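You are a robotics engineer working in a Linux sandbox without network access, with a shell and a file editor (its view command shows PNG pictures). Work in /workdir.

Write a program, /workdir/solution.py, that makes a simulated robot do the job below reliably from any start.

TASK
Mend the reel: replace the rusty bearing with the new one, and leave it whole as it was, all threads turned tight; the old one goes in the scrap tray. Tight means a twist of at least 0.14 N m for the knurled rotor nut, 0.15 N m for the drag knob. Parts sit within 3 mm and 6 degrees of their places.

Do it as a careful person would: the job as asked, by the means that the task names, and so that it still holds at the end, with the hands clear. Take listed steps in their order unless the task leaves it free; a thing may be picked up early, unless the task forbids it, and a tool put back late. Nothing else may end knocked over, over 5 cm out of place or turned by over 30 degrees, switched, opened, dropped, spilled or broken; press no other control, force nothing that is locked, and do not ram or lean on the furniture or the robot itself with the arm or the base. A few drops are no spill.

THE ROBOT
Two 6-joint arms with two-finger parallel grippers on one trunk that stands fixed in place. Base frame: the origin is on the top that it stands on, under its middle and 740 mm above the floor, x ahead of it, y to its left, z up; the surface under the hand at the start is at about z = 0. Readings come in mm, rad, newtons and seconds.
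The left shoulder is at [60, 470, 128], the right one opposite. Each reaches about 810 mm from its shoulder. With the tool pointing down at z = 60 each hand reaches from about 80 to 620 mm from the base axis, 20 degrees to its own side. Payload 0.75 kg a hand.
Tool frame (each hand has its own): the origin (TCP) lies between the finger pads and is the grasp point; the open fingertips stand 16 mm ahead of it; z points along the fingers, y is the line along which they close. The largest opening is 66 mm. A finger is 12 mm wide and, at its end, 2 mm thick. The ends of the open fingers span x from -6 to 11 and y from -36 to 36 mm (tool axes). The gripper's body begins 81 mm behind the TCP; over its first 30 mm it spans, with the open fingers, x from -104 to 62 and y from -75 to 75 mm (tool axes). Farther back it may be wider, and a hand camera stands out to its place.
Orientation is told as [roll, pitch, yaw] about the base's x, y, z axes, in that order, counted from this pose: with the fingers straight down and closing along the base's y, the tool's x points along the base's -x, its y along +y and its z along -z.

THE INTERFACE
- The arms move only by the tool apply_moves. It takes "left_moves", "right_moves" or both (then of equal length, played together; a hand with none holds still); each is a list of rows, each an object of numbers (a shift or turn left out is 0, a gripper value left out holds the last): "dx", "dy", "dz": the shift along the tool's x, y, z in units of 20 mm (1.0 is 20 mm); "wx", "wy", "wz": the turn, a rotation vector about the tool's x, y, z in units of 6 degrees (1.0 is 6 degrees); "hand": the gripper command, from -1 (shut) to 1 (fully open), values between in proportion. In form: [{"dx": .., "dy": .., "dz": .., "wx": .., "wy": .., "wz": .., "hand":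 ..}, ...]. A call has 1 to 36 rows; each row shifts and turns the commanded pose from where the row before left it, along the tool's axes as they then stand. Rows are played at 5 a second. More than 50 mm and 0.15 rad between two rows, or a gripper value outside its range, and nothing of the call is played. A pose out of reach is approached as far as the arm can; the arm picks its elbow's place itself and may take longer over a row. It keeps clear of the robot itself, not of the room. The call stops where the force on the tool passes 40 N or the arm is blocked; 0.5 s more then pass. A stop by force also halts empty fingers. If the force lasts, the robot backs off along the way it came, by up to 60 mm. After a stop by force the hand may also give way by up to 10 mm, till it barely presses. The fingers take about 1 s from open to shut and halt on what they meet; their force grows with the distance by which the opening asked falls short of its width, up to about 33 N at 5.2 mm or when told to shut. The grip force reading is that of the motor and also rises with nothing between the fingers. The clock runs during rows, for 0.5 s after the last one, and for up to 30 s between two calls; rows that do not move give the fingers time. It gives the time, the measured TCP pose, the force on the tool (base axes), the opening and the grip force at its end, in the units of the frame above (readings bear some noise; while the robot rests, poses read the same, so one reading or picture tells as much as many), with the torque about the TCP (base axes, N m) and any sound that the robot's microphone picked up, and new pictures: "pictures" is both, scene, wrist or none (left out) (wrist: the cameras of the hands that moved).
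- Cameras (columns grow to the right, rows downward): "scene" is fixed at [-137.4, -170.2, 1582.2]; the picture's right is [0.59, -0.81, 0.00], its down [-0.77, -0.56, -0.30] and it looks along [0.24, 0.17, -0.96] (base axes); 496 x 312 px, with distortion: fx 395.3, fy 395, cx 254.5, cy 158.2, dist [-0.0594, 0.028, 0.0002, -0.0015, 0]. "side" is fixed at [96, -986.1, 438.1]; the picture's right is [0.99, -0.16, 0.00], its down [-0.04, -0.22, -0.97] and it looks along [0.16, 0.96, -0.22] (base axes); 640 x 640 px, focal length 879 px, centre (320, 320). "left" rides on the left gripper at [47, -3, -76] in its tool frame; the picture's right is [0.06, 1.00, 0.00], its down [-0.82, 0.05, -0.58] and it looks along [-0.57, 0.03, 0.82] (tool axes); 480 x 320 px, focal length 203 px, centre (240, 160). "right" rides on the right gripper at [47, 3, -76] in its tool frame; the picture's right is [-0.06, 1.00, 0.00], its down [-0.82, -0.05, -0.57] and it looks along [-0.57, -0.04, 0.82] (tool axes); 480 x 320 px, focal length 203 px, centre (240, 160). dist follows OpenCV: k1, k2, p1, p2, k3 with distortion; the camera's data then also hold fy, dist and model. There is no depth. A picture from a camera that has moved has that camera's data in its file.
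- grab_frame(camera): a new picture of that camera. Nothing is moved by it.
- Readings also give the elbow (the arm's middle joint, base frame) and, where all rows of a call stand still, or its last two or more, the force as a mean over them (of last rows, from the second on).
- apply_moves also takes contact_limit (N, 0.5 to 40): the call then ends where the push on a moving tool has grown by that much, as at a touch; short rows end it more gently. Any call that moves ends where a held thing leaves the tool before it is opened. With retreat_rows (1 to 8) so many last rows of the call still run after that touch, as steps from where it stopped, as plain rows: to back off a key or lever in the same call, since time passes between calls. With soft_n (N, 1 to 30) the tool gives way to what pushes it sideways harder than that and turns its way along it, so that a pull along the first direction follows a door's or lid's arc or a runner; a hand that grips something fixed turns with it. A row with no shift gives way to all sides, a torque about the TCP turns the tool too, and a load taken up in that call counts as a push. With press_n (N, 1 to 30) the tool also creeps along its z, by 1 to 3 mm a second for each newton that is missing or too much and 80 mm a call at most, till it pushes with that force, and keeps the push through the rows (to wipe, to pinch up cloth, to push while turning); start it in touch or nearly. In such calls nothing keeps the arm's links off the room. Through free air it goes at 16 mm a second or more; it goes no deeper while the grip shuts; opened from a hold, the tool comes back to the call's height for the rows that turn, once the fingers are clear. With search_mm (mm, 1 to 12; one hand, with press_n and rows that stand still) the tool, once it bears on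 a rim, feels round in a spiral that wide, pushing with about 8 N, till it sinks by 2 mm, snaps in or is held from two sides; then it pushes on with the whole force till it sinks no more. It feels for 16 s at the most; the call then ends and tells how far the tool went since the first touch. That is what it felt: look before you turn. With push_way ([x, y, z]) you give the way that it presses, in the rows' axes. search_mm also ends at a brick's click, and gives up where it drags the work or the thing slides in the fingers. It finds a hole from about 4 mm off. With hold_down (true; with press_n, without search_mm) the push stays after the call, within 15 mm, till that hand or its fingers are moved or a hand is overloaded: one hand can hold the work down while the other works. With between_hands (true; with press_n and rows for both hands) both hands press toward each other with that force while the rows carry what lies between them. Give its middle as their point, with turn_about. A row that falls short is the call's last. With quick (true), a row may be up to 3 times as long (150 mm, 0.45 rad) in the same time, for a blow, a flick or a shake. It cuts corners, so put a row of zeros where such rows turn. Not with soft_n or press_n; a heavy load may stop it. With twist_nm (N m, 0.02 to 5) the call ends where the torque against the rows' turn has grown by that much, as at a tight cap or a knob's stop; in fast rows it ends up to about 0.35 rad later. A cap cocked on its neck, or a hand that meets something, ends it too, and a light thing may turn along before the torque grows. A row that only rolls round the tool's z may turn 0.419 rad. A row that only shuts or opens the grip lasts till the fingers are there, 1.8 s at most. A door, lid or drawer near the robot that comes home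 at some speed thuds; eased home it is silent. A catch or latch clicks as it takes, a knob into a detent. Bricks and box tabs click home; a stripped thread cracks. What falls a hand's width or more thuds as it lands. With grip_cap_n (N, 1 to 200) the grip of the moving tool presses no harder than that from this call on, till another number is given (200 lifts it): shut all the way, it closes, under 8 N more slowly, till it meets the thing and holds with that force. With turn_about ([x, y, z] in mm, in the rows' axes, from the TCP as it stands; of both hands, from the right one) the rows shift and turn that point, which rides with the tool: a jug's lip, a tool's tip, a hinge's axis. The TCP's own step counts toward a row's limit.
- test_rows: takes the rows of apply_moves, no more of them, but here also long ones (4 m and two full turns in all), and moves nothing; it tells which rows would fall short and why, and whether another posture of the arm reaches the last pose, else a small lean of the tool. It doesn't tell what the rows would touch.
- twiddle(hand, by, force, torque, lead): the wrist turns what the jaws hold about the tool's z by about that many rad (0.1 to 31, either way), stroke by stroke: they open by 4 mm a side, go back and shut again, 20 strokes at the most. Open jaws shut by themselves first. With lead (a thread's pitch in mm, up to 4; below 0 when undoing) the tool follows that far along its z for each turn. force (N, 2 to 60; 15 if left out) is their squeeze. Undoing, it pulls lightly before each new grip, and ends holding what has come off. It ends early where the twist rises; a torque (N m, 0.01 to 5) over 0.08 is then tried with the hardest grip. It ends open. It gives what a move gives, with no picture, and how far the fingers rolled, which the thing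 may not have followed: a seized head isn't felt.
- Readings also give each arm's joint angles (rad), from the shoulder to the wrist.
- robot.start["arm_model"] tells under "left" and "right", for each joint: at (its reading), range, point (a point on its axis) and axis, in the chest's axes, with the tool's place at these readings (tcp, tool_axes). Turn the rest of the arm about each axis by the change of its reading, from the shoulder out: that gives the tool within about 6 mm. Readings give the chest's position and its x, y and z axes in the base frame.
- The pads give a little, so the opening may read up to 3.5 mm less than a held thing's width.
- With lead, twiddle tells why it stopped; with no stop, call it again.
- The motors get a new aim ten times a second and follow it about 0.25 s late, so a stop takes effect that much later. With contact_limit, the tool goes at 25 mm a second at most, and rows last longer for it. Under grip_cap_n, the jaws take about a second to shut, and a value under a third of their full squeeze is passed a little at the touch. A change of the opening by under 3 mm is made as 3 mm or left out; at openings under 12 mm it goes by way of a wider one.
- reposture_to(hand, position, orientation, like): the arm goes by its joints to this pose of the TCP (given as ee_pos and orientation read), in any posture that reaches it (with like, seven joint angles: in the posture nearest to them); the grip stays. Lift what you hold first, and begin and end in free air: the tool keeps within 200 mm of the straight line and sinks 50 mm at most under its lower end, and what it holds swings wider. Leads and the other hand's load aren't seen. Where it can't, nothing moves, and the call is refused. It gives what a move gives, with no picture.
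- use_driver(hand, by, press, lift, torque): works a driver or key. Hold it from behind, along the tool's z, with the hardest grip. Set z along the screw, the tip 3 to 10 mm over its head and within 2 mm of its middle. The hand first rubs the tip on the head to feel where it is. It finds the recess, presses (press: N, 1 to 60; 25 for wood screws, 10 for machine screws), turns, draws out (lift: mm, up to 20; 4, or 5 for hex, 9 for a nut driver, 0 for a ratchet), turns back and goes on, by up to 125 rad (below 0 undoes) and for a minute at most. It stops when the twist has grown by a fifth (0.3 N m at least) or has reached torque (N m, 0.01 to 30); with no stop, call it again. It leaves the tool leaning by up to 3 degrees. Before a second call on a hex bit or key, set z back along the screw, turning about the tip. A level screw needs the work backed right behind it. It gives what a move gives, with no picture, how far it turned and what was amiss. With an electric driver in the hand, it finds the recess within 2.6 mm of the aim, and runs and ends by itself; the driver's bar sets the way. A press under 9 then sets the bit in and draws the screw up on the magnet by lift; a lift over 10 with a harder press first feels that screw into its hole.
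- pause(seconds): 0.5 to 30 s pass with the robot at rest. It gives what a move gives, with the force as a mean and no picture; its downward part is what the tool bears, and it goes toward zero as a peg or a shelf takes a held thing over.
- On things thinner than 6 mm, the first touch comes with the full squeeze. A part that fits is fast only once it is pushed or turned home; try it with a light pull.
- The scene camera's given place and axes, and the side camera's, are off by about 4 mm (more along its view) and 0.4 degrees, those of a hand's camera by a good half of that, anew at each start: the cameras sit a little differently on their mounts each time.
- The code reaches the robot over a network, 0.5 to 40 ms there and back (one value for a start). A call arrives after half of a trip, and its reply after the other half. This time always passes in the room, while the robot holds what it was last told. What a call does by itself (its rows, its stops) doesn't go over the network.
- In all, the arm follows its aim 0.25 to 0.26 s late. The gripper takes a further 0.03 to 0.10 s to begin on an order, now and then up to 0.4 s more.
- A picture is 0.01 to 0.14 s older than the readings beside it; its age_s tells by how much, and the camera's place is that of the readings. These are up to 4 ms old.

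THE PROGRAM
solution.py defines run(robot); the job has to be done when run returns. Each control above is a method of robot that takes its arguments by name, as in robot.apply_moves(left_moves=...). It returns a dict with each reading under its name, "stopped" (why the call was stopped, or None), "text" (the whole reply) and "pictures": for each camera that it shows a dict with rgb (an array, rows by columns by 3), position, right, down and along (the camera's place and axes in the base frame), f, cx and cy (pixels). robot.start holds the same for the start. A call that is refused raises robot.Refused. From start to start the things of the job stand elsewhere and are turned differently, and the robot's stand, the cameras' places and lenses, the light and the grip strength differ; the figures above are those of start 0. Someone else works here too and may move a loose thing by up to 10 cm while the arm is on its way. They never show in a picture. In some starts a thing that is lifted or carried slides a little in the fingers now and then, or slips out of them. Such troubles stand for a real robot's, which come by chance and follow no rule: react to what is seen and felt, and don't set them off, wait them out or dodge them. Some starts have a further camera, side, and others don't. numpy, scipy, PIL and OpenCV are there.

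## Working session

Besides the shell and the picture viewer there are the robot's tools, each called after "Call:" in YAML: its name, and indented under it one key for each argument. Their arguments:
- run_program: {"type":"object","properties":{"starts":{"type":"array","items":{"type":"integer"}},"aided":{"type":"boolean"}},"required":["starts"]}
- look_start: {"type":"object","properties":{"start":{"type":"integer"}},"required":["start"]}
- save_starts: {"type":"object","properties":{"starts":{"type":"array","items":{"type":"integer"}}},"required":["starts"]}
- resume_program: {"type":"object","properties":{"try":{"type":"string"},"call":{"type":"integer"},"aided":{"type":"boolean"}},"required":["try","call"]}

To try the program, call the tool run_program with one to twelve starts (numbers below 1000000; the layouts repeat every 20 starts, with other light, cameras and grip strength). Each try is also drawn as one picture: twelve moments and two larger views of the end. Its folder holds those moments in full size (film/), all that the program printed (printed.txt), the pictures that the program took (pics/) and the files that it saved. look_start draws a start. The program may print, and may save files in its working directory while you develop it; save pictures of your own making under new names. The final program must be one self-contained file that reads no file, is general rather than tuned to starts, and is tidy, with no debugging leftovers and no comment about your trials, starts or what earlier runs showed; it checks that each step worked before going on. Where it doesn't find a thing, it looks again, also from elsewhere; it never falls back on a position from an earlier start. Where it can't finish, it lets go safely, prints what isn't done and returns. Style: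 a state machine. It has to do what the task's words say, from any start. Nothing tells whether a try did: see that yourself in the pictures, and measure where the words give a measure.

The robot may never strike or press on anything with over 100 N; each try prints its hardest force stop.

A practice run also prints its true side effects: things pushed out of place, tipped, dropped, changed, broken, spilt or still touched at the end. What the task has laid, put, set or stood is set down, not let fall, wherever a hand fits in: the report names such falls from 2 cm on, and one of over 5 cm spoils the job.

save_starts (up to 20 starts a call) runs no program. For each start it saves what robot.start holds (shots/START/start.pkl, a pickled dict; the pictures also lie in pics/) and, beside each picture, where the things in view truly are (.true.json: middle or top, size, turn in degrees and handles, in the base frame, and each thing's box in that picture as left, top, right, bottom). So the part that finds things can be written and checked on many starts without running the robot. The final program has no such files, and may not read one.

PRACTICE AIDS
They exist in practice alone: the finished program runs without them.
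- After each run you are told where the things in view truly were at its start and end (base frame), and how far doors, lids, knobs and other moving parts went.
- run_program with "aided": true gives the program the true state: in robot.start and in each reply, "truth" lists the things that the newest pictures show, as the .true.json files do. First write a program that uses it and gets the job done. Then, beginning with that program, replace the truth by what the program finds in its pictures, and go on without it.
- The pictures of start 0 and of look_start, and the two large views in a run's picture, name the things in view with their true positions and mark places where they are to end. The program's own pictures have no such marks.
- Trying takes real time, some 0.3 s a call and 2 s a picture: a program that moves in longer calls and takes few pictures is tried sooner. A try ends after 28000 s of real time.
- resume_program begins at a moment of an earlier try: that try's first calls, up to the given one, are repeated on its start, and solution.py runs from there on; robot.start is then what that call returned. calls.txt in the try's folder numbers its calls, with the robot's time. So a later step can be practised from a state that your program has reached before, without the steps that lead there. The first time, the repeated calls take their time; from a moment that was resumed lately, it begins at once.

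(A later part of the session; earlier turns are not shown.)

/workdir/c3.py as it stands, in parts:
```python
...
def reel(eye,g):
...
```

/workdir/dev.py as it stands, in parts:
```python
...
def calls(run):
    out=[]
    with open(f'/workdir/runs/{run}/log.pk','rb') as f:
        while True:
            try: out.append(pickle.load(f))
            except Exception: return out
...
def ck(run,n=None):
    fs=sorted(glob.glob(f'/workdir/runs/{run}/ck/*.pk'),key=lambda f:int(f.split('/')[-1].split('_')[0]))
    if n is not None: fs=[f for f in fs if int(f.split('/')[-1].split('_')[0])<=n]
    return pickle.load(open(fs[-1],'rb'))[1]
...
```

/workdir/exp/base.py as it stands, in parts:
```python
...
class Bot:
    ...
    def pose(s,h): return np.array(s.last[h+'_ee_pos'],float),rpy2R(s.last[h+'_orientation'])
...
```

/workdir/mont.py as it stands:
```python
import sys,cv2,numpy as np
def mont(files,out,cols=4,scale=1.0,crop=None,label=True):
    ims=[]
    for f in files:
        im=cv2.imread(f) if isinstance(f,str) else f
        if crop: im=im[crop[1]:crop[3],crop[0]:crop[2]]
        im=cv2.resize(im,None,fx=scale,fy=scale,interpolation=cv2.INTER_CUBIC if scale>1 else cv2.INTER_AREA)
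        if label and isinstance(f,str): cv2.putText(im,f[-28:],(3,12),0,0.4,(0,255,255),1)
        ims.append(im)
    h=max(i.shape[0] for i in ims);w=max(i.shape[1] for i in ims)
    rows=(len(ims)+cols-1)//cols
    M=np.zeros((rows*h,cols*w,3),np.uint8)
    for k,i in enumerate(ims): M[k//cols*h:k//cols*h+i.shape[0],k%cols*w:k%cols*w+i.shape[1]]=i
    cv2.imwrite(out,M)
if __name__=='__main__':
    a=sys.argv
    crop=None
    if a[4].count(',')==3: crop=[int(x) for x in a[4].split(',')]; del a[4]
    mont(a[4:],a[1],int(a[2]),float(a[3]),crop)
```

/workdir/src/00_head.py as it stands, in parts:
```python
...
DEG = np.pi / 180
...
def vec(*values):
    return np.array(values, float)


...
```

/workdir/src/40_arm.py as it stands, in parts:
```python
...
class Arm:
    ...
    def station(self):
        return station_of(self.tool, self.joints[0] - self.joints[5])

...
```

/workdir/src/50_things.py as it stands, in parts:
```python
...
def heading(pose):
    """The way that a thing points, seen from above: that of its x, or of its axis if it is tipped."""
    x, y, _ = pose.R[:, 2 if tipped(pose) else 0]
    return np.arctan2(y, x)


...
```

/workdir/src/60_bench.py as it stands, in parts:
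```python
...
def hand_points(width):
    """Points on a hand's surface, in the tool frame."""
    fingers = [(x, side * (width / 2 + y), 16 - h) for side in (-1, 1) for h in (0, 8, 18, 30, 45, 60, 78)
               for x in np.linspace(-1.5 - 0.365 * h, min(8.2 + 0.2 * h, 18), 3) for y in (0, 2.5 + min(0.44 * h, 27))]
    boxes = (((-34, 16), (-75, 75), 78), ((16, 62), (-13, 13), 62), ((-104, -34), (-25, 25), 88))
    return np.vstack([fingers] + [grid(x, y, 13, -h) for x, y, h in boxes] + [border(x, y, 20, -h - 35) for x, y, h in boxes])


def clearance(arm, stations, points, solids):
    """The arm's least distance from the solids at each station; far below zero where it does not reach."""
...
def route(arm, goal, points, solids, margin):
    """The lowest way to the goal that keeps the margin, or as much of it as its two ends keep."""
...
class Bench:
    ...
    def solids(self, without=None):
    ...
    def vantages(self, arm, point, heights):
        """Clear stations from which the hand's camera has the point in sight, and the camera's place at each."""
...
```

```bash
cd /workdir && sed -n 1,330p src/70_job.py
```

```text
# ---------------------------------------------------------------- the robot at the bench

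class Worker:
    """The skills that the job's states are made of: moving, gripping and looking."""

    LEANS = vec(0, 15, -15, 25, -25, 33, -33, 40, -40) * DEG

    def __init__(self, robot):
        self.robot, self.bench = robot, Bench()
        self.arms = [Arm(robot, side, robot.start) for side in ("left", "right")]
        self.main = self.helper = None  # the arm nearer the reel, and the other
        self.arm = None                 # the one that is at work
        self.part = None                # the part being handled
        self.held = None                # its pose in the tool frame while it is held
        self.yaw = 0.0                  # the hand's yaw for work on the shaft

    # -------------------------------------------------- moving

    def travel(self, goal, arm=None, margin=14.0):
        arm = arm or self.arm
        points = hand_points(arm.width)
        if self.held and arm is self.arm:
            points = np.vstack([points, self.held.apply(self.part.corners())])
        arm.glide(*route(arm, goal, points, self.bench.solids(), margin))
        if norm((arm.station - goal)[:3]) > 20:
            raise Trouble(f"the {arm.side} arm did not get through")

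    def rest(self, arm, swing=0.0):
        shoulder = arm.linkage.shoulder[:2]
        yaw = -np.sign(shoulder[1]) * swing
        self.travel(vec(*shoulder + 250 * toward(yaw), 330, yaw, 0), arm, margin=30)

    def use(self, arm):
        """Makes this arm the working one."""
        if arm is not self.arm:
            self.rest(self.arm)
            self.arm = arm
        if not arm.calibrated:
            self.calibrate()

    def on_axis(self, z, yaw):
        return vec(*self.bench.reel.p[:2], z, yaw, 0)

    def at_shaft(self, point, within=10):
        return norm((point[:3] - self.bench.reel.p)[:2]) < within and point[2] > 80

    def rise(self):
        """Draws the hand straight up, out of whatever it is among."""
        here = self.arm.station
        z = SHAFT_TOP + 32 if self.at_shaft(here) else 90
        self.arm.glide(self.arm.within_reach(at_height(here, max(z, here[2] + 10))), step=10)

    # -------------------------------------------------- gripping

    def close(self, force=200):
        self.arm.grip(0, force)
        if not self.part.fits(self.arm.width):
            raise Trouble(f"the fingers did not close on the {self.part.name}")

    def release(self):
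        self.held = None
        self.arm.grip(opening(self.part))

    def reach_down(self, grasp):
        """Lowers the open fingers round the part from just over it."""
        arm = self.arm
        arm.settle(at_height(grasp, arm.station[2]), 0.8)
        if arm.creep(grasp, step=5, lag=4.5):
            raise Trouble(f"the fingers do not get round the {self.part.name}")
        arm.settle(grasp, 0.7)

    def just_over(self, grasp):
        return at_height(grasp, self.part.top(self.part.pose) + 25)

    def take_thread(self, yaw, force):
        """Rolls the open hand to this yaw and takes the threaded part anew."""
        arm, part = self.arm, self.part
        if arm.width < opening(part) - 4:
            self.release()
        arm.roll(yaw - arm.station[3])
        arm.settle(self.on_axis(part.pose.p[2] + part.grip, yaw), 1.0)
        self.close(force)

    def turn_thread(self, angle, **options):
        """Turns the held part, anticlockwise from above; tells whether the twist ended that."""
        arm, part = self.arm, self.part
        before = arm.station[3]
        ended = arm.roll(angle, **options)
        over = part.over + PITCH * (arm.station[3] - before) / (2 * np.pi)
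        part.pose = self.bench.home(part, np.clip(over, 0, part.thread))
        return ended

    def foot(self):
        """Where the held part's foot is."""
        return self.arm.tool.apply(self.held.p)

    def tilt_in_hand(self):
        """The lean at which the held part hangs upright."""
        return station_of(self.held.inverse(), 0)[4]

    def best_lean(self):
        return np.clip(self.tilt_in_hand(), self.LEANS.min(), self.LEANS.max())

    def yaw_for_reel(self):
        """The hand's yaw at which the held part is turned as it belongs on the reel."""
        hanging = tool_pose(np.zeros(3), self.yaw, self.best_lean()) @ self.held
        return self.yaw + self.part.keyed * wrap(heading(self.bench.reel) - heading(hanging))

    def station_for(self, point, yaw):
        """The station that holds the part as upright as may be, standing on this point."""
        lean = self.best_lean()
        hanging = tool_pose(np.zeros(3), yaw, lean) @ self.held
        lowest = (self.part.corners() @ hanging.R[2]).min()
        return np.r_[point - hanging.p - lowest * UP, yaw, lean]

    def reaches_tray(self, arm, lean=0.0):
        return self.bench.grasps(arm, self.bench.old, self.bench.tray_floor(), lean)[1].max() > 6

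    def taker(self):
        """The arm that is to bring the part to its place."""
        return self.helper if self.part is self.bench.old and not self.reaches_tray(self.main) else self.main

    def plan_grasp(self):
        """The arm, station and clearance for picking the part up: along its axis and by its taker, if may be."""
        part, taker, options = self.part, self.taker(), []
        for arm, lean in itertools.product(self.arms, self.LEANS):
            stations, gaps = self.bench.grasps(arm, part, part.pose, lean)
            askew = np.arccos(np.clip(-station_poses(stations)[1][:, :, 2] @ part.pose.R[:, 2], -1, 1))
            turn = abs(stations[:, 3] - (self.yaw if arm is self.main else arm.bearing(part.pose.p)))
            merits = (np.interp(gaps, (-1000, 9, 14), (-1000, 9, 10)) - 2 * askew - 0.3 * turn
                      - 3 * ((arm is not taker) | (askew > 6 * DEG)) - 0.3 * (arm is not taker))
            options += zip(merits, itertools.repeat(arm), stations, gaps)
        return max(options, key=lambda option: option[0])[1:]

    def set_down(self, spot, yaw, place):
        """Stands the held part on a spot, lets go, and sees whether it stands there."""
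        arm, part, bench = self.arm, self.part, self.bench
        self.travel(raised(self.station_for(spot.p, yaw), 45))
        self.check_hold()
        station = self.station_for(spot.p, yaw)
        arm.glide(raised(station, 14), step=10)
        if not arm.creep(raised(station, -14), lag=3.5) or arm.station[2] > station[2] + 9:
            raise Trouble(f"the {part.name} finds no clear ground")
        pose = arm.tool @ self.held
        bench.put(part, place, upright(*pose.p[:2], spot.p[2], heading(pose)))
        self.release()
        arm.glide(raised(arm.station, 25), step=8)
        arm.glide(raised(station, Bench.HOVER))
        pose = self.sight(self.look(), part.pose, part.doubt(part.pose, 2))
        bench.put(part, place if pose else "lost", pose)

    # -------------------------------------------------- looking

    def scan(self, *names):
        """Finds things from afar. The arms swing so that they hide nothing for good, and their cameras help out."""
        found, brightest = dict.fromkeys(names), 0
        for swing in vec(0, 70, 35, 85) * DEG:
            for arm in self.arms:
                self.rest(arm, swing)
            picture = self.robot.grab_frame(camera="scene")["pictures"]["scene"]
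            brightest = np.maximum(brightest, picture["rgb"])
            scene = View({**picture, "rgb": brightest})
            if swing:
                found = {name: found[name] or PATTERNS[name].spot(scene) for name in names}
                if all(found.values()):
                    return found, scene
        for arm in self.arms:
            view = arm.look()
            found = {name: found[name] or PATTERNS[name].spot(view) for name in names}
        return found, scene

    def calibrate(self):
        """Looks at the reel from several sides to learn where the working hand and its camera truly are."""
        arm, axis = self.arm, self.bench.reel.p[:2]
        if arm is self.main:
            views = ((30, 310, 0), (0, 280, 130), (0, 280, -130), (150, 170, 0), (0, 260, -50), (0, 250, 60))
        else:
            views = ((130, 290, 0), (150, 220, 40), (180, 140, -30), (180, 140, 25))
        arm.grip(66)
        seen = 0
        for back, z, turn in views:
            for yaw in arm.bearing(axis) + vec(0, 20, -20, 40, -40) * DEG:
                station = arm.within_reach(vec(*axis - back * toward(yaw), z, yaw + turn * DEG, 0))
                if clearance(arm, station[None], hand_points(66), self.bench.solids())[0] > (20 if seen else 35):
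                    self.travel(station, margin=14 if seen else 35)
                    seen += self.align(arm.look())
                    break
        if seen < 2:
            raise Trouble(f"the {arm.side} camera does not make out the reel")
        arm.calibrated = True

    def align(self, view):
        """Corrects the arm's calibration by the reel; tells whether that is made out in the view."""
        arm, reel, outline = self.arm, self.bench.reel, self.bench.reel_outline
        if view.sees(view.project(reel.apply(outline(reel.local(view.pose.p)).points))).sum() < 70:
            return False
        effort = (400, 3) if arm.calibrated else (4000, 8)
        found = fit(view, outline, reel, arm.calibration.doubt(arm.read, reel), *effort)
        if found.support > 0.5:
            arm.calibration.learn(arm.read, view, found, reel)
            view.pose = arm.calibration.camera(arm.read)
        return found.support > 0.5

    def look(self):
        view = self.arm.look()
        if self.held:
            self.part.pose = self.arm.tool @ self.held
        self.align(view)
        return view

    def look_at(self, point, heights, eyes):
        """A picture of the point, from a place that is then added to the eyes; None if no new one is to be had."""
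        options = []
        for arm in self.arms:
            for station, eye in zip(*self.bench.vantages(arm, point, heights)):
                if all(norm(eye - other) > 45 for other in eyes):
                    cost = norm(eye - point) + 10 * abs(station[3] - arm.bearing(point)) + 150 * (arm is not self.arm)
                    options.append((cost, arm, station, eye))
        if not options:
            return None
        _, arm, station, eye = min(options, key=lambda option: option[0])
        eyes.append(eye)
        self.use(arm)
        arm.grip(66)
        self.travel(station)
        return self.look()

    def look_down_shaft(self):
        self.use(self.main)
        arm, z = self.arm, max(SHAFT_TOP, self.part.pose.p[2] + self.part.height) + 30
        self.release()
        if self.at_shaft(arm.station):
            arm.glide(self.on_axis(z, arm.station[3]), step=12)
        else:
            self.travel(self.on_axis(z, self.yaw))
        arm.settle(self.on_axis(z, arm.station[3]), 1.5)
        return self.look()

    def sight(self, view, guess, cov, share=0.62):
        """The pose of the part, which stands still near the guess, or None."""
        found = fit(view, self.part.outline, guess, cov + self.arm.calibration.doubt(self.arm.read, guess))
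        return found.pose if self.part.shows(found, share) else None

    def sight_on_shaft(self, view, guess, shift=0.4, turn=3 * DEG, share=0.62):
        self.bench.mask_shaft(view, self.part.top(guess) + 12)
        return self.sight(view, guess, spread(shift, shift, 3, DEG, DEG, self.part.keyed * turn + 1e-3), share)

    def check_hold(self):
        """Measures how the part lies in the fingers; it can slide between them and swing about their tips."""
        part, view, tool = self.part, self.look(), self.arm.tool
        if not part.fits(self.arm.width):
            raise Trouble(f"the {part.name} has left the fingers")
        guess = tool @ self.held
        ways = np.kron(np.eye(2), tool.R)
        ways[:3, 4] = np.cross(tool.R[:, 1], guess.p - tool.apply(16 * UP))
        fits = []
        for slide, swing, samples in ((2, 3 * DEG, 1500), (5, 12 * DEG, 6000)):
            cov = ways @ spread(slide, 0.4, slide, 0.5 * DEG, swing, part.keyed * 2 * DEG + 1e-3) @ ways.T
            fits.append(fit(view, part.outline, guess, cov, samples))
            if part.shows(fits[-1], 0.85):
                break
        found = max(fits, key=lambda found: found.merit)
        if not part.shows(found, 0.55):
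            raise Trouble(f"the {part.name} is not made out in the fingers")
        self.held, part.pose = tool.inverse() @ found.pose, found.pose


# ---------------------------------------------------------------- the job

class Job(Worker):
    """A state machine: each state is a method that does one step, checks it and returns the next state."""

    STROKE = 300 * DEG
    TWIST = 0.28        # N m, read at the wrist: what counts as tight, with a margin for the wrist's friction
    PATIENCE = 14       # so often a part may be gone for
    ROUNDS = 16         # so many places a search may look at
    MISHAPS = 25        # so many steps may go wrong

    def __init__(self, robot):
        super().__init__(robot)
        self.chart = None   # the search that is under way
        self.mishaps = 0

    def run(self):
        state = self.survey
        while state and self.mishaps < self.MISHAPS + 4:
            try:
                state = state()
            except (Trouble, self.robot.Refused) as trouble:
                print(f"{state.__name__}: {trouble}")
                self.mishaps += 1
                state = self.recover if self.arm and self.mishaps < self.MISHAPS else self.withdraw
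        undone = self.bench.undone()
        print("Not done: " + "; ".join(undone) if undone else "The reel is mended and the rusty bearing is in the tray.")

    def survey(self):
        """Finds the things of the job, and chooses the arm that works on the reel."""
        bench = self.bench
        found, scene = self.scan(*PATTERNS)
        for name in ("reel", "tray"):
            if not found[name]:
                raise Trouble(f"the {name} is not found")
        bench.tray, bench.leaflet = found["tray"], found["leaflet"]
        bench.place_reel(found["reel"])
        bench.place_reel(fit(scene, bench.reel_outline, bench.reel, spread(6, 6, 0.01, 1e-4, 1e-4, 4 * DEG), 500, 4).pose)
        bench.put(bench.new, "table" if found["new bearing"] else "lost", found["new bearing"] or bench.reel)
        self.main, self.helper = sorted(self.arms, key=lambda arm: norm(arm.linkage.shoulder - bench.reel.p))
        way = self.main.bearing(bench.reel.p)
        self.yaw = way + wrap(2 * (heading(bench.reel) - way)) / 2
        self.arm = self.helper
        self.use(self.main)
        return self.choose

    def choose(self):
        """Picks the next part to handle."""
        bench = self.bench
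        lost = [part for part in bench.parts if part.place == "lost"]
        if lost:
            self.part, state = lost[0], self.search if self.chart else self.miss
        elif bench.old.place == "shaft" or bench.stack and not bench.stack[-1].home:
            self.part, state = bench.stack[-1], self.reach_round
        elif bench.old.place != "tray":
            self.part, state = bench.old, self.pick_up
        elif bench.next_part():
            self.part, state = bench.next_part(), self.pick_up
        else:
            return self.withdraw
        self.part.handled += 1
```

```bash
cd /workdir && sed -n 330,620p src/70_job.py; cat g4.py g5.py sm.py tr.py; ls runs
```

```text
        self.part.handled += 1
        return state if self.part.handled <= self.PATIENCE else self.withdraw

    # -------------------------------------------------- taking a part off the shaft

    def reach_round(self):
        """Brings the open fingers down round the topmost part on the shaft."""
        part, bench = self.part, self.bench
        if not self.sight_on_shaft(self.look_down_shaft(), part.pose) and not part.home:
            bench.put(part, "lost")
            return self.choose
        grasp = grasp_station(part, part.pose, self.yaw + part.keyed * wrap(heading(part.pose) - heading(bench.reel)))
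        self.arm.glide(self.just_over(grasp), step=10)
        self.reach_down(grasp)
        if part.thread and part.over < part.thread + 4:
            return self.unscrew if bench.old.place == "shaft" else self.screw_on
        self.close()
        return self.lift_off

    def unscrew(self):
        """Undoes the whole length of the thread, stroke by stroke."""
        part = self.part
        first = self.arm.bearing(self.bench.reel.p) - self.STROKE / 2
        turns = max(part.thread - part.over, 0) / PITCH + 0.5
        part.home = False
        for stroke in range(int(np.ceil(turns * 2 * np.pi / self.STROKE))):
            self.take_thread(first, 25 if stroke else 200)
            self.turn_thread(self.STROKE)
        self.close()
        return self.lift_off

    def lift_off(self):
        """Draws the part up off the shaft."""
        arm, part, bench = self.arm, self.part, self.bench
        self.held, part.home = arm.tool.inverse() @ part.pose, False
        top = raised(arm.station, max(SHAFT_TOP + 16 - self.foot()[2], 10))
        top[:2] += (bench.reel.p - self.foot())[:2]
        if part.thread and arm.creep(at_height(top, arm.station[2] + 10), step=2.5, lag=3.5):
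            raise Trouble(f"the thread still holds the {part.name}")
        bench.put(part, "hand")
        if arm.creep(top, step=8, lag=7):
            raise Trouble(f"the {part.name} sticks on the shaft")
        arm.glide(np.r_[top[:3], self.yaw, 0])
        self.check_hold()
        return self.deliver

    # -------------------------------------------------- carrying

    def deliver(self):
        """Decides where the held part goes."""
        bench, part, tilt = self.bench, self.part, self.tilt_in_hand()
        if part is bench.old and tilt == self.best_lean() and self.reaches_tray(self.arm, tilt):
            return self.scrap
        if part is bench.next_part() and self.arm is self.main and abs(tilt) < 5 * DEG:
            return self.slide_on
        return self.put_down

    def put_down(self):
        """Stands the part on a free spot from which the arm that needs it next can take it."""
        arm, part, bench, taker = self.arm, self.part, self.bench, self.taker()
        lean = self.best_lean() * (abs(self.best_lean()) > 5 * DEG)
        side = np.sign(arm.linkage.shoulder[1])

        def cost(spots):
            if arm is not taker:
                return np.maximum(*(norm(spots - each.linkage.shoulder) for each in self.arms))
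            if part in (bench.old, bench.new):
                return norm(spots - part.pose.p)
            return norm(spots - bench.reel.p) + 3 * np.maximum(80 - side * spots[:, 1], 0)

        if part.keyed:
            yaw = self.yaw_for_reel()
            spot = bench.free_spot(part, [(arm, lean, [yaw]), (taker, 0, [self.yaw])], cost)
        else:
            spot = bench.free_spot(part, [(arm, lean, None), (taker, 0, None)], cost)
            yaw = bench.best_grasp(arm, part, spot, arm.station[3], lean)[3]
        bench.shunned.append(spot.p)
        self.set_down(spot, yaw, "table")
        bench.shunned.pop()
        return self.choose

    def scrap(self):
        """Stands the rusty bearing in the tray."""
        arm, bench = self.arm, self.bench
        station = bench.best_grasp(arm, self.part, bench.tray_floor(), arm.station[3], self.best_lean())
        self.travel(arm.within_reach(at_height(station, 150)))
        view = self.look()
        cov = spread(8, 8, 1, 0.3 * DEG, 0.3 * DEG, 5 * DEG) + arm.calibration.doubt(arm.read, bench.tray)
        found = fit(view, tray_outline, bench.tray, cov, 3000)
        tray = found.pose if found.support > 0.65 else self.scan("tray")[0]["tray"]
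        if not tray:
            raise Trouble("the tray is not found")
        moved, bench.tray = norm(tray.p - bench.tray.p) > 12, tray
        if moved:
            return self.deliver
        self.set_down(bench.tray_floor(), station[3], "tray")
        return self.choose

    def pick_up(self):
        """Takes the part from the table, looking again on the way down."""
        part, bench = self.part, self.bench
        arm, grasp, gap = self.plan_grasp()
        if gap < 1:
            if part is bench.old and bench.in_tray(part.pose.p):
                bench.put(part, "tray")
                return self.choose
            raise Trouble(f"no hand gets at the {part.name}")
        self.use(arm)
        self.release()
        self.travel(raised(grasp, Bench.HOVER))
        for shift in (5, 2):
            pose = self.sight(self.look(), part.pose, part.doubt(part.pose, shift))
            if not pose:
                bench.put(part, "lost")
                return self.choose
            grasp = grasp_station(part, pose, grasp[3] + wrap(heading(pose) - heading(part.pose)), grasp[4])
            part.pose = pose
            arm.glide(self.just_over(grasp), step=12)
        self.reach_down(grasp)
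        self.close()
        self.held = squared(arm.tool.inverse() @ part.pose)
        bench.put(part, "hand")
        arm.glide(raised(grasp, 40), step=10)
        self.check_hold()
        return self.deliver

    # -------------------------------------------------- putting a part onto the shaft

    def slide_on(self):
        """Lowers the part over the shaft till it rests on its seat or on its thread, feeling round if it catches."""
        arm, part, bench = self.arm, self.part, self.bench
        self.travel(self.station_for(bench.reel.p + UP * (SHAFT_TOP + 16), self.yaw_for_reel()))
        self.check_hold()
        rest, rise = part.seat + part.thread, -6
        for radius, angle in [(0, 0), *itertools.product((1.3, 2.6), vec(0, 180, 60, 240, 120, 300) * DEG)]:
            if abs(self.tilt_in_hand()) > 9 * DEG:
                break
            goal = self.station_for(bench.reel.p + vec(*radius * toward(angle), part.seat - 10), self.yaw_for_reel())
            arm.settle(at_height(goal, arm.station[2] + rise), 0.5)
            arm.creep(goal)
            if self.foot()[2] > rest + 2:
                self.check_hold()
            if self.foot()[2] < rest + 3.5:
                bench.put(part, "shaft", bench.home(part, part.thread))
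                return self.screw_on if part.thread else self.let_go
            rise = 5
        raise Trouble(f"the {part.name} does not go onto the shaft")

    def screw_on(self):
        """Runs the part down its thread, with a grip so light that it slips at the seat."""
        arm, part = self.arm, self.part
        first = arm.bearing(self.bench.reel.p) + self.STROKE / 2
        for _ in range(int(part.thread / PITCH * 2)):
            if not self.held:
                self.take_thread(first, 15)
            if part.over > part.thread - 1.3 * PITCH or not part.over:
                arm.glide(self.on_axis(arm.station[2] - 2, arm.station[3]), trust=0)
            step = 0.4 if part.over > 2 * PITCH else 0.17
            ended = self.turn_thread(first - self.STROKE - arm.station[3], twist_nm=0.13, step=step)
            self.release()
            if ended:
                return self.tighten
        raise Trouble(f"the {part.name} does not draw tight")

    def tighten(self):
        """Turns on by degrees with a firm grip till the twist is reached; a part that jams early comes off again."""
        arm, part = self.arm, self.part
        self.take_thread(self.yaw, 28)
        twists = [0.0]
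        for _ in range(40):
            self.turn_thread(-DEG)
            twists.append(arm.value("ft_torque")[2])
            if np.mean(twists[-2:]) > self.TWIST or twists[-1] > 1.4 * self.TWIST:
                jammed, part.pose = part.over > 2 * PITCH, self.bench.home(part)
                return self.unscrew if jammed else self.let_go
        self.release()
        part.handled += 1
        return self.screw_on if part.handled <= self.PATIENCE else self.withdraw

    def let_go(self):
        """Opens the fingers, rises and sees whether the part is at its place."""
        part, bench = self.part, self.bench
        pose = self.sight_on_shaft(self.look_down_shaft(), part.pose)
        if not pose:
            bench.put(part, "lost")
        elif pose.p[2] > part.seat + 5 or abs(wrap(heading(pose) - heading(part.pose))) > 4.5 * DEG:
            part.pose = upright(*part.pose.p[:2], pose.p[2], heading(pose))
        else:
            part.home = True
        return self.choose

    # -------------------------------------------------- finding a part that has slipped or been moved

    def miss(self):
        """Looks for the part on the shaft, if it was last there, and else begins a search of the table."""
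        part, bench = self.part, self.bench
        last = part.pose
        if self.at_shaft(last.p, 45):
            seated = part.pose = upright(*bench.reel.p[:2], part.seat + part.thread, heading(last))
            view = self.look_down_shaft()
            pose = self.sight_on_shaft(view, seated, turn=15 * DEG, share=0.72)
            if pose:
                pose = upright(*seated.p, heading(pose))
            elif part.seat < SLEEVE_TOP:
                pose = self.sight_on_shaft(view, Pose(vec(*seated.p[:2], SLEEVE_TOP), seated.R), 2, 15 * DEG, 0.72)
            if pose:
                bench.put(part, "shaft", pose)
                return self.choose
        self.chart = Chart(last.p, [solid for solid in bench.solids() if solid.top > 10])
        self.note_suspects(self.look())
        return self.search

    def note_suspects(self, view):
        part, bench = self.part, self.bench
        bench.mask(view)
        fits = [part.fit_resting(view, bench.ground(point), 0.2 * part.width)
                for point in self.chart.spots(view, part.width)]
        fits = sorted((found for found in fits if part.shows(found, 0.82)), key=lambda found: found.support)
        self.chart.suspects = [found.pose for found in fits[-3:]]

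    def search(self):
        """Looks at the place where the part is now likeliest to be."""
        chart = self.chart
        if chart.suspects:
            return self.inspect
        if chart.rounds >= self.ROUNDS:
            return self.withdraw
        view = self.look_at(chart.next_point(), (170, 240), chart.eyes)
        chart.rounds += 1 if view else 0.25
        if view:
            self.note_suspects(view)
        return self.search

    def inspect(self):
        """Looks from close by and from another side at what may be the part."""
        part, bench, chart = self.part, self.bench, self.chart
        point = part.middle(chart.suspects.pop())
        view = self.look_at(point, (90, 130, 180, 240), [self.arm.calibration.camera(self.arm.read).p])
        if view:
            found = part.fit_resting(view, bench.ground(point), 4)
            if part.shows(found, 0.82) and norm(part.middle(found.pose) - point) < 9:
                bench.put(part, "table", found.pose)
                self.chart = None
                return self.choose
        chart.cleared.append(point)
        return self.search

    # -------------------------------------------------- after a step that went wrong, and at the end

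    def recover(self):
        """Gets the hand clear and sees what has become of the part."""
        arm, part, bench = self.arm, self.part, self.bench
        if part and part.place == "hand":
            arm.grip(0)
            part.pose = arm.tool @ self.held
            clear = raised(arm.station, max(SHAFT_TOP + 16 - part.pose.p[2], 5))
            if not part.fits(arm.width):
                bench.put(part, "lost")
            elif self.at_shaft(part.pose.p) and arm.creep(clear, step=5, lag=7):
                bench.put(part, "shaft", bench.home(part, self.foot()[2] - part.seat))
            else:
                self.rise()
                return self.put_down
        if part:
            self.release()
        self.rise()
        return self.choose

    def withdraw(self):
        """Sets down what is still held, and draws the hand back."""
        if self.part and self.part.place == "hand" and self.part.fits(self.arm.width):
            self.put_down()
        if self.arm:
            self.held = None
            self.arm.grip(66)
            self.rise()
            self.rest(self.arm)


def run(robot):
    Job(robot).run()
from dev import *
# labelled candidates -> /tmp/cands.pk
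cases=(('019_start9',85,100,'drag knob',(317,252)),('019_start9',257,272,'rotor nut',(74,138)),('019_start9',350,362,'rusty bearing',None),('019_start12',80,95,'drag knob',(330,247)),('019_start10',118,131,'drag pack',(280,261)),('019_start11',240,250,'rotor nut',(86,163)),('019_start9',128,143,'drag pack',(141,240)),('019_start9',170,185,'spool',(227,247)),('019_start9',307,322,'rotor',(152,81)),('020_start1',439,477,'new bearing',(151.5,-8)),('020_start4',614,618,'spool',0),
 ('018_start0',1,24,'new bearing',0),('018_start2',1,25,'new bearing',0),('020_start16',1,25,'new bearing',0),('020_start19',1,25,'new bearing',0),('020_start13',290,345,'rusty bearing',1),('020_start14',290,365,'rusty bearing',1))
out=[]
for run,lo,hi,name,true in cases[int(sys.argv[1])::2]:
    job=ck(run,max(lo,30) if true!=1 else hi+2); b=job.bench; st,new=reel_parts()
    for p in b.parts:
        q=[q for q in st+[new] if q.name==p.name][0]
        for k in ('rings','body','tilts','clarity'): setattr(p,k,getattr(q,k))
    part=[p for p in b.parts if p.name==name][0]
    if true==0: true=[p for p in ck(run,max(hi,30)+1).bench.parts if p.name==name][0].pose.p[:2]
    elif true==1: true=part.pose.p[:2]
    part.place='lost'
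    for n,a,v,r in views(run,job):
        if not lo<=n<=hi or a.width<part.width+5: continue
        b.mask(v); ch=Chart(a.tool.p,[])
        for p in ch.spots(v,part.width):
            f=part.fit_resting(v,b.ground(p),0.2*part.width)
            out.append(dict(run=run,n=n,name=name,f=f,p=b.ground(p),true=true is not None and norm(part.middle(f.pose)[:2]-true)<9,rgb=np.uint8(v.rgb),pose=v.pose,blind=v.blind,pic={k:x for k,x in r['pictures'][a.side].items() if k!='rgb'}))
pickle.dump(out,open('/tmp/cands%s.pk'%sys.argv[1],'wb')); print(len(out),sum(o['true'] for o in out))
from dev import *
C=pickle.load(open('/tmp/cands0.pk','rb'))+pickle.load(open('/tmp/cands1.pk','rb'))
st,new=reel_parts(); P={p.name:p for p in st+[new]}
def feats(c):
    v=View(dict(c['pic'],rgb=c['rgb'])); v.pose=c['pose']; v.blind=c['blind']; part=P[c['name']]; f=c['f']
    body=np.vstack([ring(r,z,24).points for r,*e in part.body for z in e if r>10])
    hull=cv2.convexHull(np.int32(np.rint(v.project(f.pose.apply(body)))))
    m=cv2.fillConvexPoly(np.zeros(v.blind.shape,np.uint8),hull,1)
    din=cv2.distanceTransform(m,cv2.DIST_L2,3); dout=cv2.distanceTransform(1-m,cv2.DIST_L2,3)
    im=np.log(cv2.GaussianBlur(v.rgb,(0,0),.8)+12); im=im-.5*im.mean(2,keepdims=True)
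    size=np.sqrt(m.sum())
    a=im[(din>1.5)&(v.blind==0)]; b=im[(dout>2.5)&(dout<3+.35*size)&(v.blind==0)]
    if len(a)<20 or len(b)<20: return 0,0,0,0,0
    a=a[::len(a)//200+1]; b=b[::len(b)//400+1]
    D=norm(a[:,None]-b[None]); d=np.percentile(D,5,axis=1); d2=np.percentile(D,12,axis=1)
    return np.median(d),np.percentile(d,75),np.median(d2),(v.blind[m>0]==0).mean(),size
rows=[]
for c in C:
    part=P[c['name']]; c['x']=feats(c); c['s']=c['f'].support/part.clarity
for c in C:
    if c['true']: print('T',c['run'][-9:],c['n'],c['name'],'s%.2f'%c['s'],np.round(c['x'],2),'t%.0f'%np.degrees(np.arccos(c['f'].pose.R[2,2])))
for k in range(3):
    F=sorted([c for c in C if not c['true'] and c['s']>.68 and c['f'].count>30],key=lambda c:-c['x'][k]); print(k,len(F),[round(float(c['x'][k]),2) for c in F[:25]])
F=sorted([c for c in C if not c['true'] and c['s']>.68 and c['f'].count>30],key=lambda c:-c['x'][0])
ims=[]
for c in F[:24]+sorted([c for c in C if c['true']],key=lambda c:c['x'][0])[:16]:
    v=View(dict(c['pic'],rgb=c['rgb'])); v.pose=c['pose']; v.blind=c['blind']; u=shown(v,P[c['name']].outline,c['f'].pose); m=u.mean(0); k=100/(np.ptp(u,axis=0).max()+8)
    M=np.array([[k,0,100-k*m[0]],[0,k,100-k*m[1]]]); rgb=v.rgb*np.where(v.blind>0,.5,1)[...,None]; im=cv2.warpAffine(np.uint8(255*(rgb[...,::-1]/255)**.7),M,(200,200),flags=cv2.INTER_CUBIC)
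    for p in u[::2]: cv2.circle(im,tuple(int(x) for x in M@[*p,1]),1,(0,255,0) if c['true'] else (255,0,255),-1)
    cv2.putText(im,'%s s%.2f d%.2f'%(c['name'][-7:],c['s'],c['x'][0]),(2,12),0,.45,(0,255,255),1); ims.append(im)
cv2.imwrite('v/a.jpg',np.vstack([np.hstack(ims[i:i+8]) for i in range(0,40,8)]))
import sys,re,glob
for d in sorted(glob.glob('/workdir/runs/%s*/detail.txt'%sys.argv[1])):
    print('==',d.split('/')[-2]); out=[]
    for l in open(d):
        if l.startswith('#'):
            w=l.split(); out.append(w[0][1:]+':'+w[2][:6]+('('+w[-1][:4]+')' if w[2] in('reach_round','pick_up','miss') else ''))
        elif 'TROUBLE' in l or ('STOP' in l and 'torque grew' not in l): out.append('\n   !'+l.strip()[:170]+'\n')
        elif 'Error' in l or 'File' in l: out.append('\n'+l)
    print(' '.join(o for o in out if not re.search(':(delive|unscre|screw_|tighte|lift_o|let_go|put_do)',o) or len(sys.argv)>2))
from dev import *
run=sys.argv[1]; a0,a1=int(sys.argv[2]),int(sys.argv[3]); job=ck(run,a1); off=job.bench.reel.p*[1,1,0]
for n,name,k,r in calls(run):
    if a0<=n<=a1 and name=='apply_moves':
        a=[a for a in job.arms if a.side+'_moves' in k][0]; a.readings=r; s=a.station; rows=k[a.side+'_moves']
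        d=np.sum([[x.get(q,0) for q in ('dx','dy','dz','wx','wy','wz')] for x in rows],0)*[20,20,20,6,6,6]
        np.set_printoptions(precision=1)
        print(n,a.side[0],len(rows),'cmd',d,'st',s[:3]-off,s[3:]/DEG,'F',np.array(a.value('ft_force')),'Tz',a.value('ft_torque')[2],'w',a.width,a.value('finger_force'),(r['stopped'] or '')[:60])
002_start0
003_start0
003_start11
003_start9
004_start0
005_start0
006_start0
007_start0
008_start0
009_start0
010_start0
010_start11
010_start12
010_start13
010_start19
010_start36
011_start0
011_start12
012_start0
013_start0
014_start0
015_start0
016_start0
017_start1
017_start7
018_start0
018_start1
018_start2
018_start3
018_start4
018_start5
019_start10
019_start11
019_start12
019_start6
019_start8
019_start9
020_start1
020_start13
020_start14
020_start16
020_start19
020_start4
```

```bash
cd /workdir && ls runs/020_start1 /tmp/cands* && sed -n '/^#4[0-9][0-9]/,$p' runs/020_start1/detail.txt | grep -v '^  #.* resting' | cut -c1-220 | head -90
```

```text
/tmp/cands0.pk
/tmp/cands1.pk

runs/020_start1:
calls.txt
ck
detail.txt
film
film.png
log.pk
o
pics
printed.txt
solution.py
#403 t=571 deliver rusty bearing
#403 t=571 scrap rusty bearing
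  #405 scrap tray sup 0.85 n 45 [ 0.7 -1.7  0. ] [ 0.1  0.2 -0.3] at [ 264.4 -108.5    0. ] tilt 0
  #407 check_hold rusty bearing sup 0.83 n 96 [-0.  -0.   0.2] [ 0.1 -0.  -0. ] held [ 1.4 -0.  23.1] -0.3
  #415 creep True foot [  74.5 -208.5    3. ] | st [  74.9 -207.2   26.1] [66.4  0.1] F [-0.9 -2.5 13.9] Tz -0.04 w 26.1 32.8
  #419 sight rusty bearing sup 0.93 n 141 [ 0.1 -0.  -0.6] [ 0.2 -0.1 -0. ] at [ 265.  -107.6    3.4] tilt 0
#419 t=589 pick_up new bearing
  grasp left [149.7  -0.5  23.5] [27.8  0. ] gap 16.1
  #423 align reel sup 0.83 n 70 [ 0.5 -0.4 -0.4] [-0.  0.  0.]
  #423 sight new bearing sup 0.84 n 127 [ 0.8  1.1 -1.4] [ 0.   0.1 -0. ] at [149.4  -0.   -1.4] tilt 0
  #425 align reel sup 0.85 n 69 [ 0.  -0.6  0.4] [ 0.1 -0.1  0.1]
  #425 sight new bearing sup 0.86 n 129 [-0.   0.2  0.8] [ 0.3 -0.5  0. ] at [149.4   0.2  -0.5] tilt 1
  #432 creep False | st [ -39.9 -100.1   23.3] [27.7  0.1] F [-0.2 -2.   1.9] Tz 0.0 w 43.8 0.1
  #435 align reel sup 0.81 n 58 [-0.2 -0.3 -0.2] [0.  0.  0.1]
  #435 check_hold new bearing sup 0.84 n 102 [ 0.9  0.5 -0.3] [ 0.5 -0.8 -0. ] held [ 0.4  0.  23.4] -1.2
#435 t=615 deliver new bearing
#435 t=615 slide_on new bearing
  #436 STOP stopped in row 5 (left hand): the held thing left the tool; the commanded pose is now the  
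  #436 TROUBLE the left arm was stopped in row 5 (left hand): the held thing left the tool; the commanded pose is now the measured one | st [ -42.  -102.1  184.7] [27.6 -0.2] F [ 0.  -4.   2.3] Tz 0.04 w 0.0 23.0
#436 t=617 recover new bearing
#439 t=620 miss new bearing
  #440 align reel sup 0.84 n 123 [ 0.5  0.  -0.2] [ 0.  -0.1 -0. ]
#440 t=621 search new bearing
#440 t=621 inspect new bearing
  #441 TROUBLE the left arm has no clear way | st [ -45.5 -102.6  199.1] [27.4 -1.1] F [ 1.5 -6.1  1.3] Tz -0.01 w 66.0 0.1
#441 t=627 recover new bearing
#443 t=630 search new bearing
#443 t=630 inspect new bearing
  #444 TROUBLE the left arm has no clear way | st [ -47.6 -102.   213.6] [27.3 -1.6] F [ 0.   2.6 -3.6] Tz -0.01 w 66.0 0.0
#444 t=631 recover new bearing
#446 t=634 search new bearing
#449 t=643 search new bearing
#449 t=643 inspect new bearing
#452 t=653 search new bearing
#452 t=653 inspect new bearing
  #453 TROUBLE the left arm has no clear way | st [  21.4 -173.4   96.8] [-74.2   0.6] F [ 0.1  0.3 -1.2] Tz -0.01 w 66.0 0.1
#453 t=655 recover new bearing
#455 t=658 search new bearing
#455 t=658 inspect new bearing
#458 t=663 search new bearing
  #459 TROUBLE the left arm has no clear way | st [  18.4 -175.2   91.3] [-124.8    0.2] F [-2.   5.7 -2.2] Tz -0.02 w 66.0 0.1
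#459 t=665 recover new bearing
#461 t=668 search new bearing
  #462 TROUBLE the left arm has no clear way | st [  17.2 -171.1  106.5] [-124.9    0.5] F [-2.8  6.9 -2.5] Tz -0.04 w 66.0 0.0
#462 t=669 recover new bearing
#464 t=672 search new bearing
  #465 TROUBLE the left arm has no clear way | st [  14.2 -166.2  119.5] [-124.9    1. ] F [-0.3 -2.7 -0.2] Tz 0.01 w 66.0 0.0
#465 t=674 recover new bearing
#467 t=677 search new bearing
  #468 TROUBLE the left arm has no clear way | st [  13.1 -162.5  129. ] [-124.9    0.7] F [-0.4  1.1 -1.6] Tz -0.01 w 66.0 0.0
#468 t=678 recover new bearing
#470 t=681 search new bearing
  #473 align reel sup 0.84 n 112 [0.1 0.3 0.2] [0.  0.  0.1]
#473 t=686 search new bearing
#473 t=686 inspect new bearing
#476 t=698 pick_up new bearing
  grasp right [298.4 -64.6  28.6] [23.2 40. ] gap -1.3
  #476 TROUBLE no hand gets at the new bearing | st [ 105.4 -138.5   89.4] [-64.8  -0.3] F [-4.4  9.8 -1.6] Tz -0.01 w 66.0 0.3
#476 t=698 recover new bearing
#478 t=701 pick_up new bearing
  grasp right [298.4 -64.6  28.6] [23.2 40. ] gap -1.3
  #478 TROUBLE no hand gets at the new bearing | st [ 102.9 -135.1  100.5] [-65.    0.1] F [ 5.  -9.5  1. ] Tz -0.02 w 42.9 0.0
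#478 t=701 recover new bearing
#480 t=703 pick_up new bearing
  grasp right [298.4 -64.6  28.6] [23.2 40. ] gap -1.3
  #480 TROUBLE no hand gets at the new bearing | st [ 101.1 -132.2  107.1] [-65.1  -0.4] F [ 0.3 -0.7 -2.3] Tz -0.02 w 42.9 0.0
#480 t=703 recover new bearing
#482 t=706 pick_up new bearing
  grasp right [298.4 -64.6  28.6] [23.2 40. ] gap -1.3
  #482 TROUBLE no hand gets at the new bearing | st [  98.8 -129.   114.2] [-65.   -0.9] F [ 0.8 -2.4 -2.3] Tz -0.01 w 42.9 0.0
#482 t=706 recover new bearing
#484 t=708 pick_up new bearing
  grasp right [298.4 -64.6  28.6] [23.2 40. ] gap -1.3
  #484 TROUBLE no hand gets at the new bearing | st [  97.5 -127.7  121.1] [-65.   -0.5] F [ 0.1 -1.5 -2.9] Tz 0.02 w 42.9 0.1
#484 t=708 recover new bearing
#486 t=709 withdraw new bearing
```

```bash
cd /workdir && ls runs/020_start1/ck | sort -n | tail -30; cat exp/h1.py; ls exp; cat runs/020_start1/printed.txt | head -50
```

```text
364_deliver.pk
364_put_down.pk
378_choose.pk
378_pick_up.pk
403_deliver.pk
403_scrap.pk
419_choose.pk
419_pick_up.pk
435_deliver.pk
435_slide_on.pk
436_recover.pk
439_choose.pk
439_miss.pk
476_choose.pk
476_pick_up.pk
476_recover.pk
478_choose.pk
478_pick_up.pk
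478_recover.pk
480_choose.pk
480_pick_up.pk
480_recover.pk
482_choose.pk
482_pick_up.pk
482_recover.pk
484_choose.pk
484_pick_up.pk
484_recover.pk
486_choose.pk
486_withdraw.pk
_rng=np.random.default_rng(int(_time.time()*1000)%100000)
def _true(job,name):
    N={'rotor':'reel rotor','spool':'loaded spool','rotor nut':'knurled rotor nut'}.get(name,name)
    return job.robot.truth.get(N)
def _drop(job,spot,yaw,place):
    a=job.arm; part=job.part; L=job.robot
    send=a.send
    def s2(rows,**o):
        i=int(_rng.integers(1,len(rows)-2)); rows=[dict(r) for r in rows[:i+3]]; rows[i]['hand']=(a.width+4)/33-1
        del a.send; send(rows,**o); a.robot.apply_moves(**{a.side+'_moves':[{'dz':0.}]*5})
        raise Trouble('x')
    # keep aim consistent
    aim0=a.aim; a.send=s2
    try: job.travel(raised(job.station_for(spot,yaw),45))
    except Trouble: pass
    a.readings=L.apply_moves(**{a.side+'_moves':[{'wz':1.},{'wz':1.},{'wz':-1.},{'wz':-1.}]*3},twist_nm=.02)
    a.aim=a.read; a.play.restart(a.aim.p)
    last=(a.tool@job.held).p; job.held=None; part.place='lost'; a.grip(66)
    a.glide(at_height(a.station,240))
    for turn in (0,60,-60):
        job.travel(a.within_reach(vec(*last[:2],240,a.bearing(last)+turn*DEG,0))); job.look()
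    job.rest(a); L.grab_frame(camera='scene')
    t=_true(job,part.name); _say('DROP',L.n,part.name,last,t and {k:t[k] for k in ('centre','yaw','tilt','n')})
    c=vec(*t['centre']); part.pose=upright(*c[:2]); part.place='table'
    if c[2]>60: raise SystemExit
    for z,turn in ((150,0),(100,40)):
        try: job.travel(a.within_reach(vec(*c[:2],z,a.bearing(c)+turn*DEG,0))); job.look()
        except Trouble: pass
    if part is job.bench.old: job.choose=None
Job.set_down=_drop
b0.py
b1.py
b2.py
base.py
e1.py
e2.py
e3.py
e4.py
e5.py
e6.py
e7.py
e8.py
e9.py
f1.py
g1.py
h1.py
lift_off: the left arm was stopped in row 1 (left hand): the held thing left the tool; the commanded pose is now the measured one
unscrew: the left arm was stopped in row 6 (left hand): the held thing left the tool; the commanded pose is now the measured one
slide_on: the left arm was stopped in row 5 (left hand): the held thing left the tool; the commanded pose is now the measured one
inspect: the left arm has no clear way
inspect: the left arm has no clear way
inspect: the left arm has no clear way
search: the left arm has no clear way
search: the left arm has no clear way
search: the left arm has no clear way
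search: the left arm has no clear way
pick_up: no hand gets at the new bearing
pick_up: no hand gets at the new bearing
pick_up: no hand gets at the new bearing
pick_up: no hand gets at the new bearing
pick_up: no hand gets at the new bearing
Not done: the new bearing is not at its place; the rotor is not at its place; the rotor nut is not at its place and tight; the spool is not at its place; the drag pack is not at its place; the drag knob is not at its place and tight
calls 489 t 717.0
```

```bash
cd /workdir && cat > n1.py <<'E'
from dev import *
job=ck('020_start1',439); b=job.bench; a=job.main
print(b.reel.p,heading(b.reel)/DEG,b.tray.p,b.leaflet and b.leaflet.p, [(p.name,p.place,p.pose.p) for p in b.parts])
C={n:r for n,name,k,r in calls('020_start1')}
for n,point in ((441,(300,-60,10)),(441,(230,-150,10)),(453,(300,-60,10)),(459,(150,0,10)),(459,(100,100,10)),(462,(150,0,10))):
    a.readings=C[n]; point=vec(*point); print('--',n,a.station[:3],a.station[3:]/DEG,'joints',a.joints/DEG, 'clear',clearance(a,a.station[None],hand_points(66),b.solids()))
    S,E=b.vantages(a,point,(90,130,180,240)); ok=0
    for s in S:
        try: route(a,s,hand_points(66),b.solids(),14); ok+=1
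        except Trouble: print('  fail',s[:3],s[3]/DEG)
    print(ok,len(S))
E
python n1.py
```

```text
[190.4  100.88  -0.  ] 0.4143657441597378 [ 264.38 -108.47    0.02] [366.58 414.84   0.  ] [('rusty bearing', 'tray', array([ 264.97, -107.62,    3.43])), ('rotor', 'table', array([ 38.89, 201.1 ,  -0.31])), ('rotor nut', 'table', array([259.37, 201.54,   1.62])), ('spool', 'table', array([133.49, 250.39,  -0.38])), ('drag pack', 'table', array([ 69.27, 122.51,  -0.42])), ('drag knob', 'table', array([196.07, 217.93,  -0.37])), ('new bearing', 'lost', array([146.93,  -1.53, 161.51]))]
-- 441 [145.07  -1.76 199.03] [27.44 -1.11] joints [ -79.07   26.09   59.25    2.21   96.14 -102.2 ] clear [37.06]
  fail [309.49 -31.48  90.  ] -215.62941977971911
  fail [285.86 -28.63 130.  ] -215.62941977971911
  fail [285.86 -28.63 130.  ] -165.62941977971911
  fail [285.86 -28.63 130.  ] -115.62941977971911
  fail [277.45 -10.   180.  ] -115.62941977971911
  fail [338.24  22.26 180.  ] -115.62941977971911
  fail [341.84  62.89 240.  ] -115.62941977971911
6 13
-- 441 [145.07  -1.76 199.03] [27.44 -1.11] joints [ -79.07   26.09   59.25    2.21   96.14 -102.2 ] clear [37.06]
1 1
-- 453 [211.93 -72.53  96.66] [-74.22   0.6 ] joints [-74.19  50.63  35.46   2.7   95.31   4.39] clear [-1000.]
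  fail [309.49 -31.48  90.  ] -215.62941977971911
  fail [285.86 -28.63 130.  ] -215.62941977971911
  fail [285.86 -28.63 130.  ] -165.62941977971911
  fail [285.86 -28.63 130.  ] -115.62941977971911
  fail [277.45 -10.   180.  ] -115.62941977971911
  fail [338.24  22.26 180.  ] -115.62941977971911
  fail [341.84  62.89 240.  ] -115.62941977971911
6 13
-- 459 [208.93 -74.29  91.07] [-124.85    0.16] joints [-74.67  51.54  34.8    3.11  95.52  54.56] clear [-1000.]
  fail [201.64 -42.04 180.  ] -229.15518909789125
  fail [203.61  -8.09 240.  ] -229.15518909789125
  fail [264.29  14.5  240.  ] -179.15518909789125
34 37
-- 459 [208.93 -74.29  91.07] [-124.85    0.16] joints [-74.67  51.54  34.8    3.11  95.52  54.56] clear [-1000.]
  fail [189.8   93.99 180.  ] -183.82651363226444
  fail [162.32 164.93 180.  ] -133.82651363226444
  fail [ 87.1 219.3 240. ] -83.82651363226444
29 32
-- 462 [207.73 -70.21 106.37] [-124.89    0.52] joints [-74.66  49.32  36.08   3.07  95.94  54.62] clear [-1000.]
  fail [201.64 -42.04 180.  ] -229.15518909789125
  fail [203.61  -8.09 240.  ] -229.15518909789125
  fail [264.29  14.5  240.  ] -179.15518909789125
34 37
```

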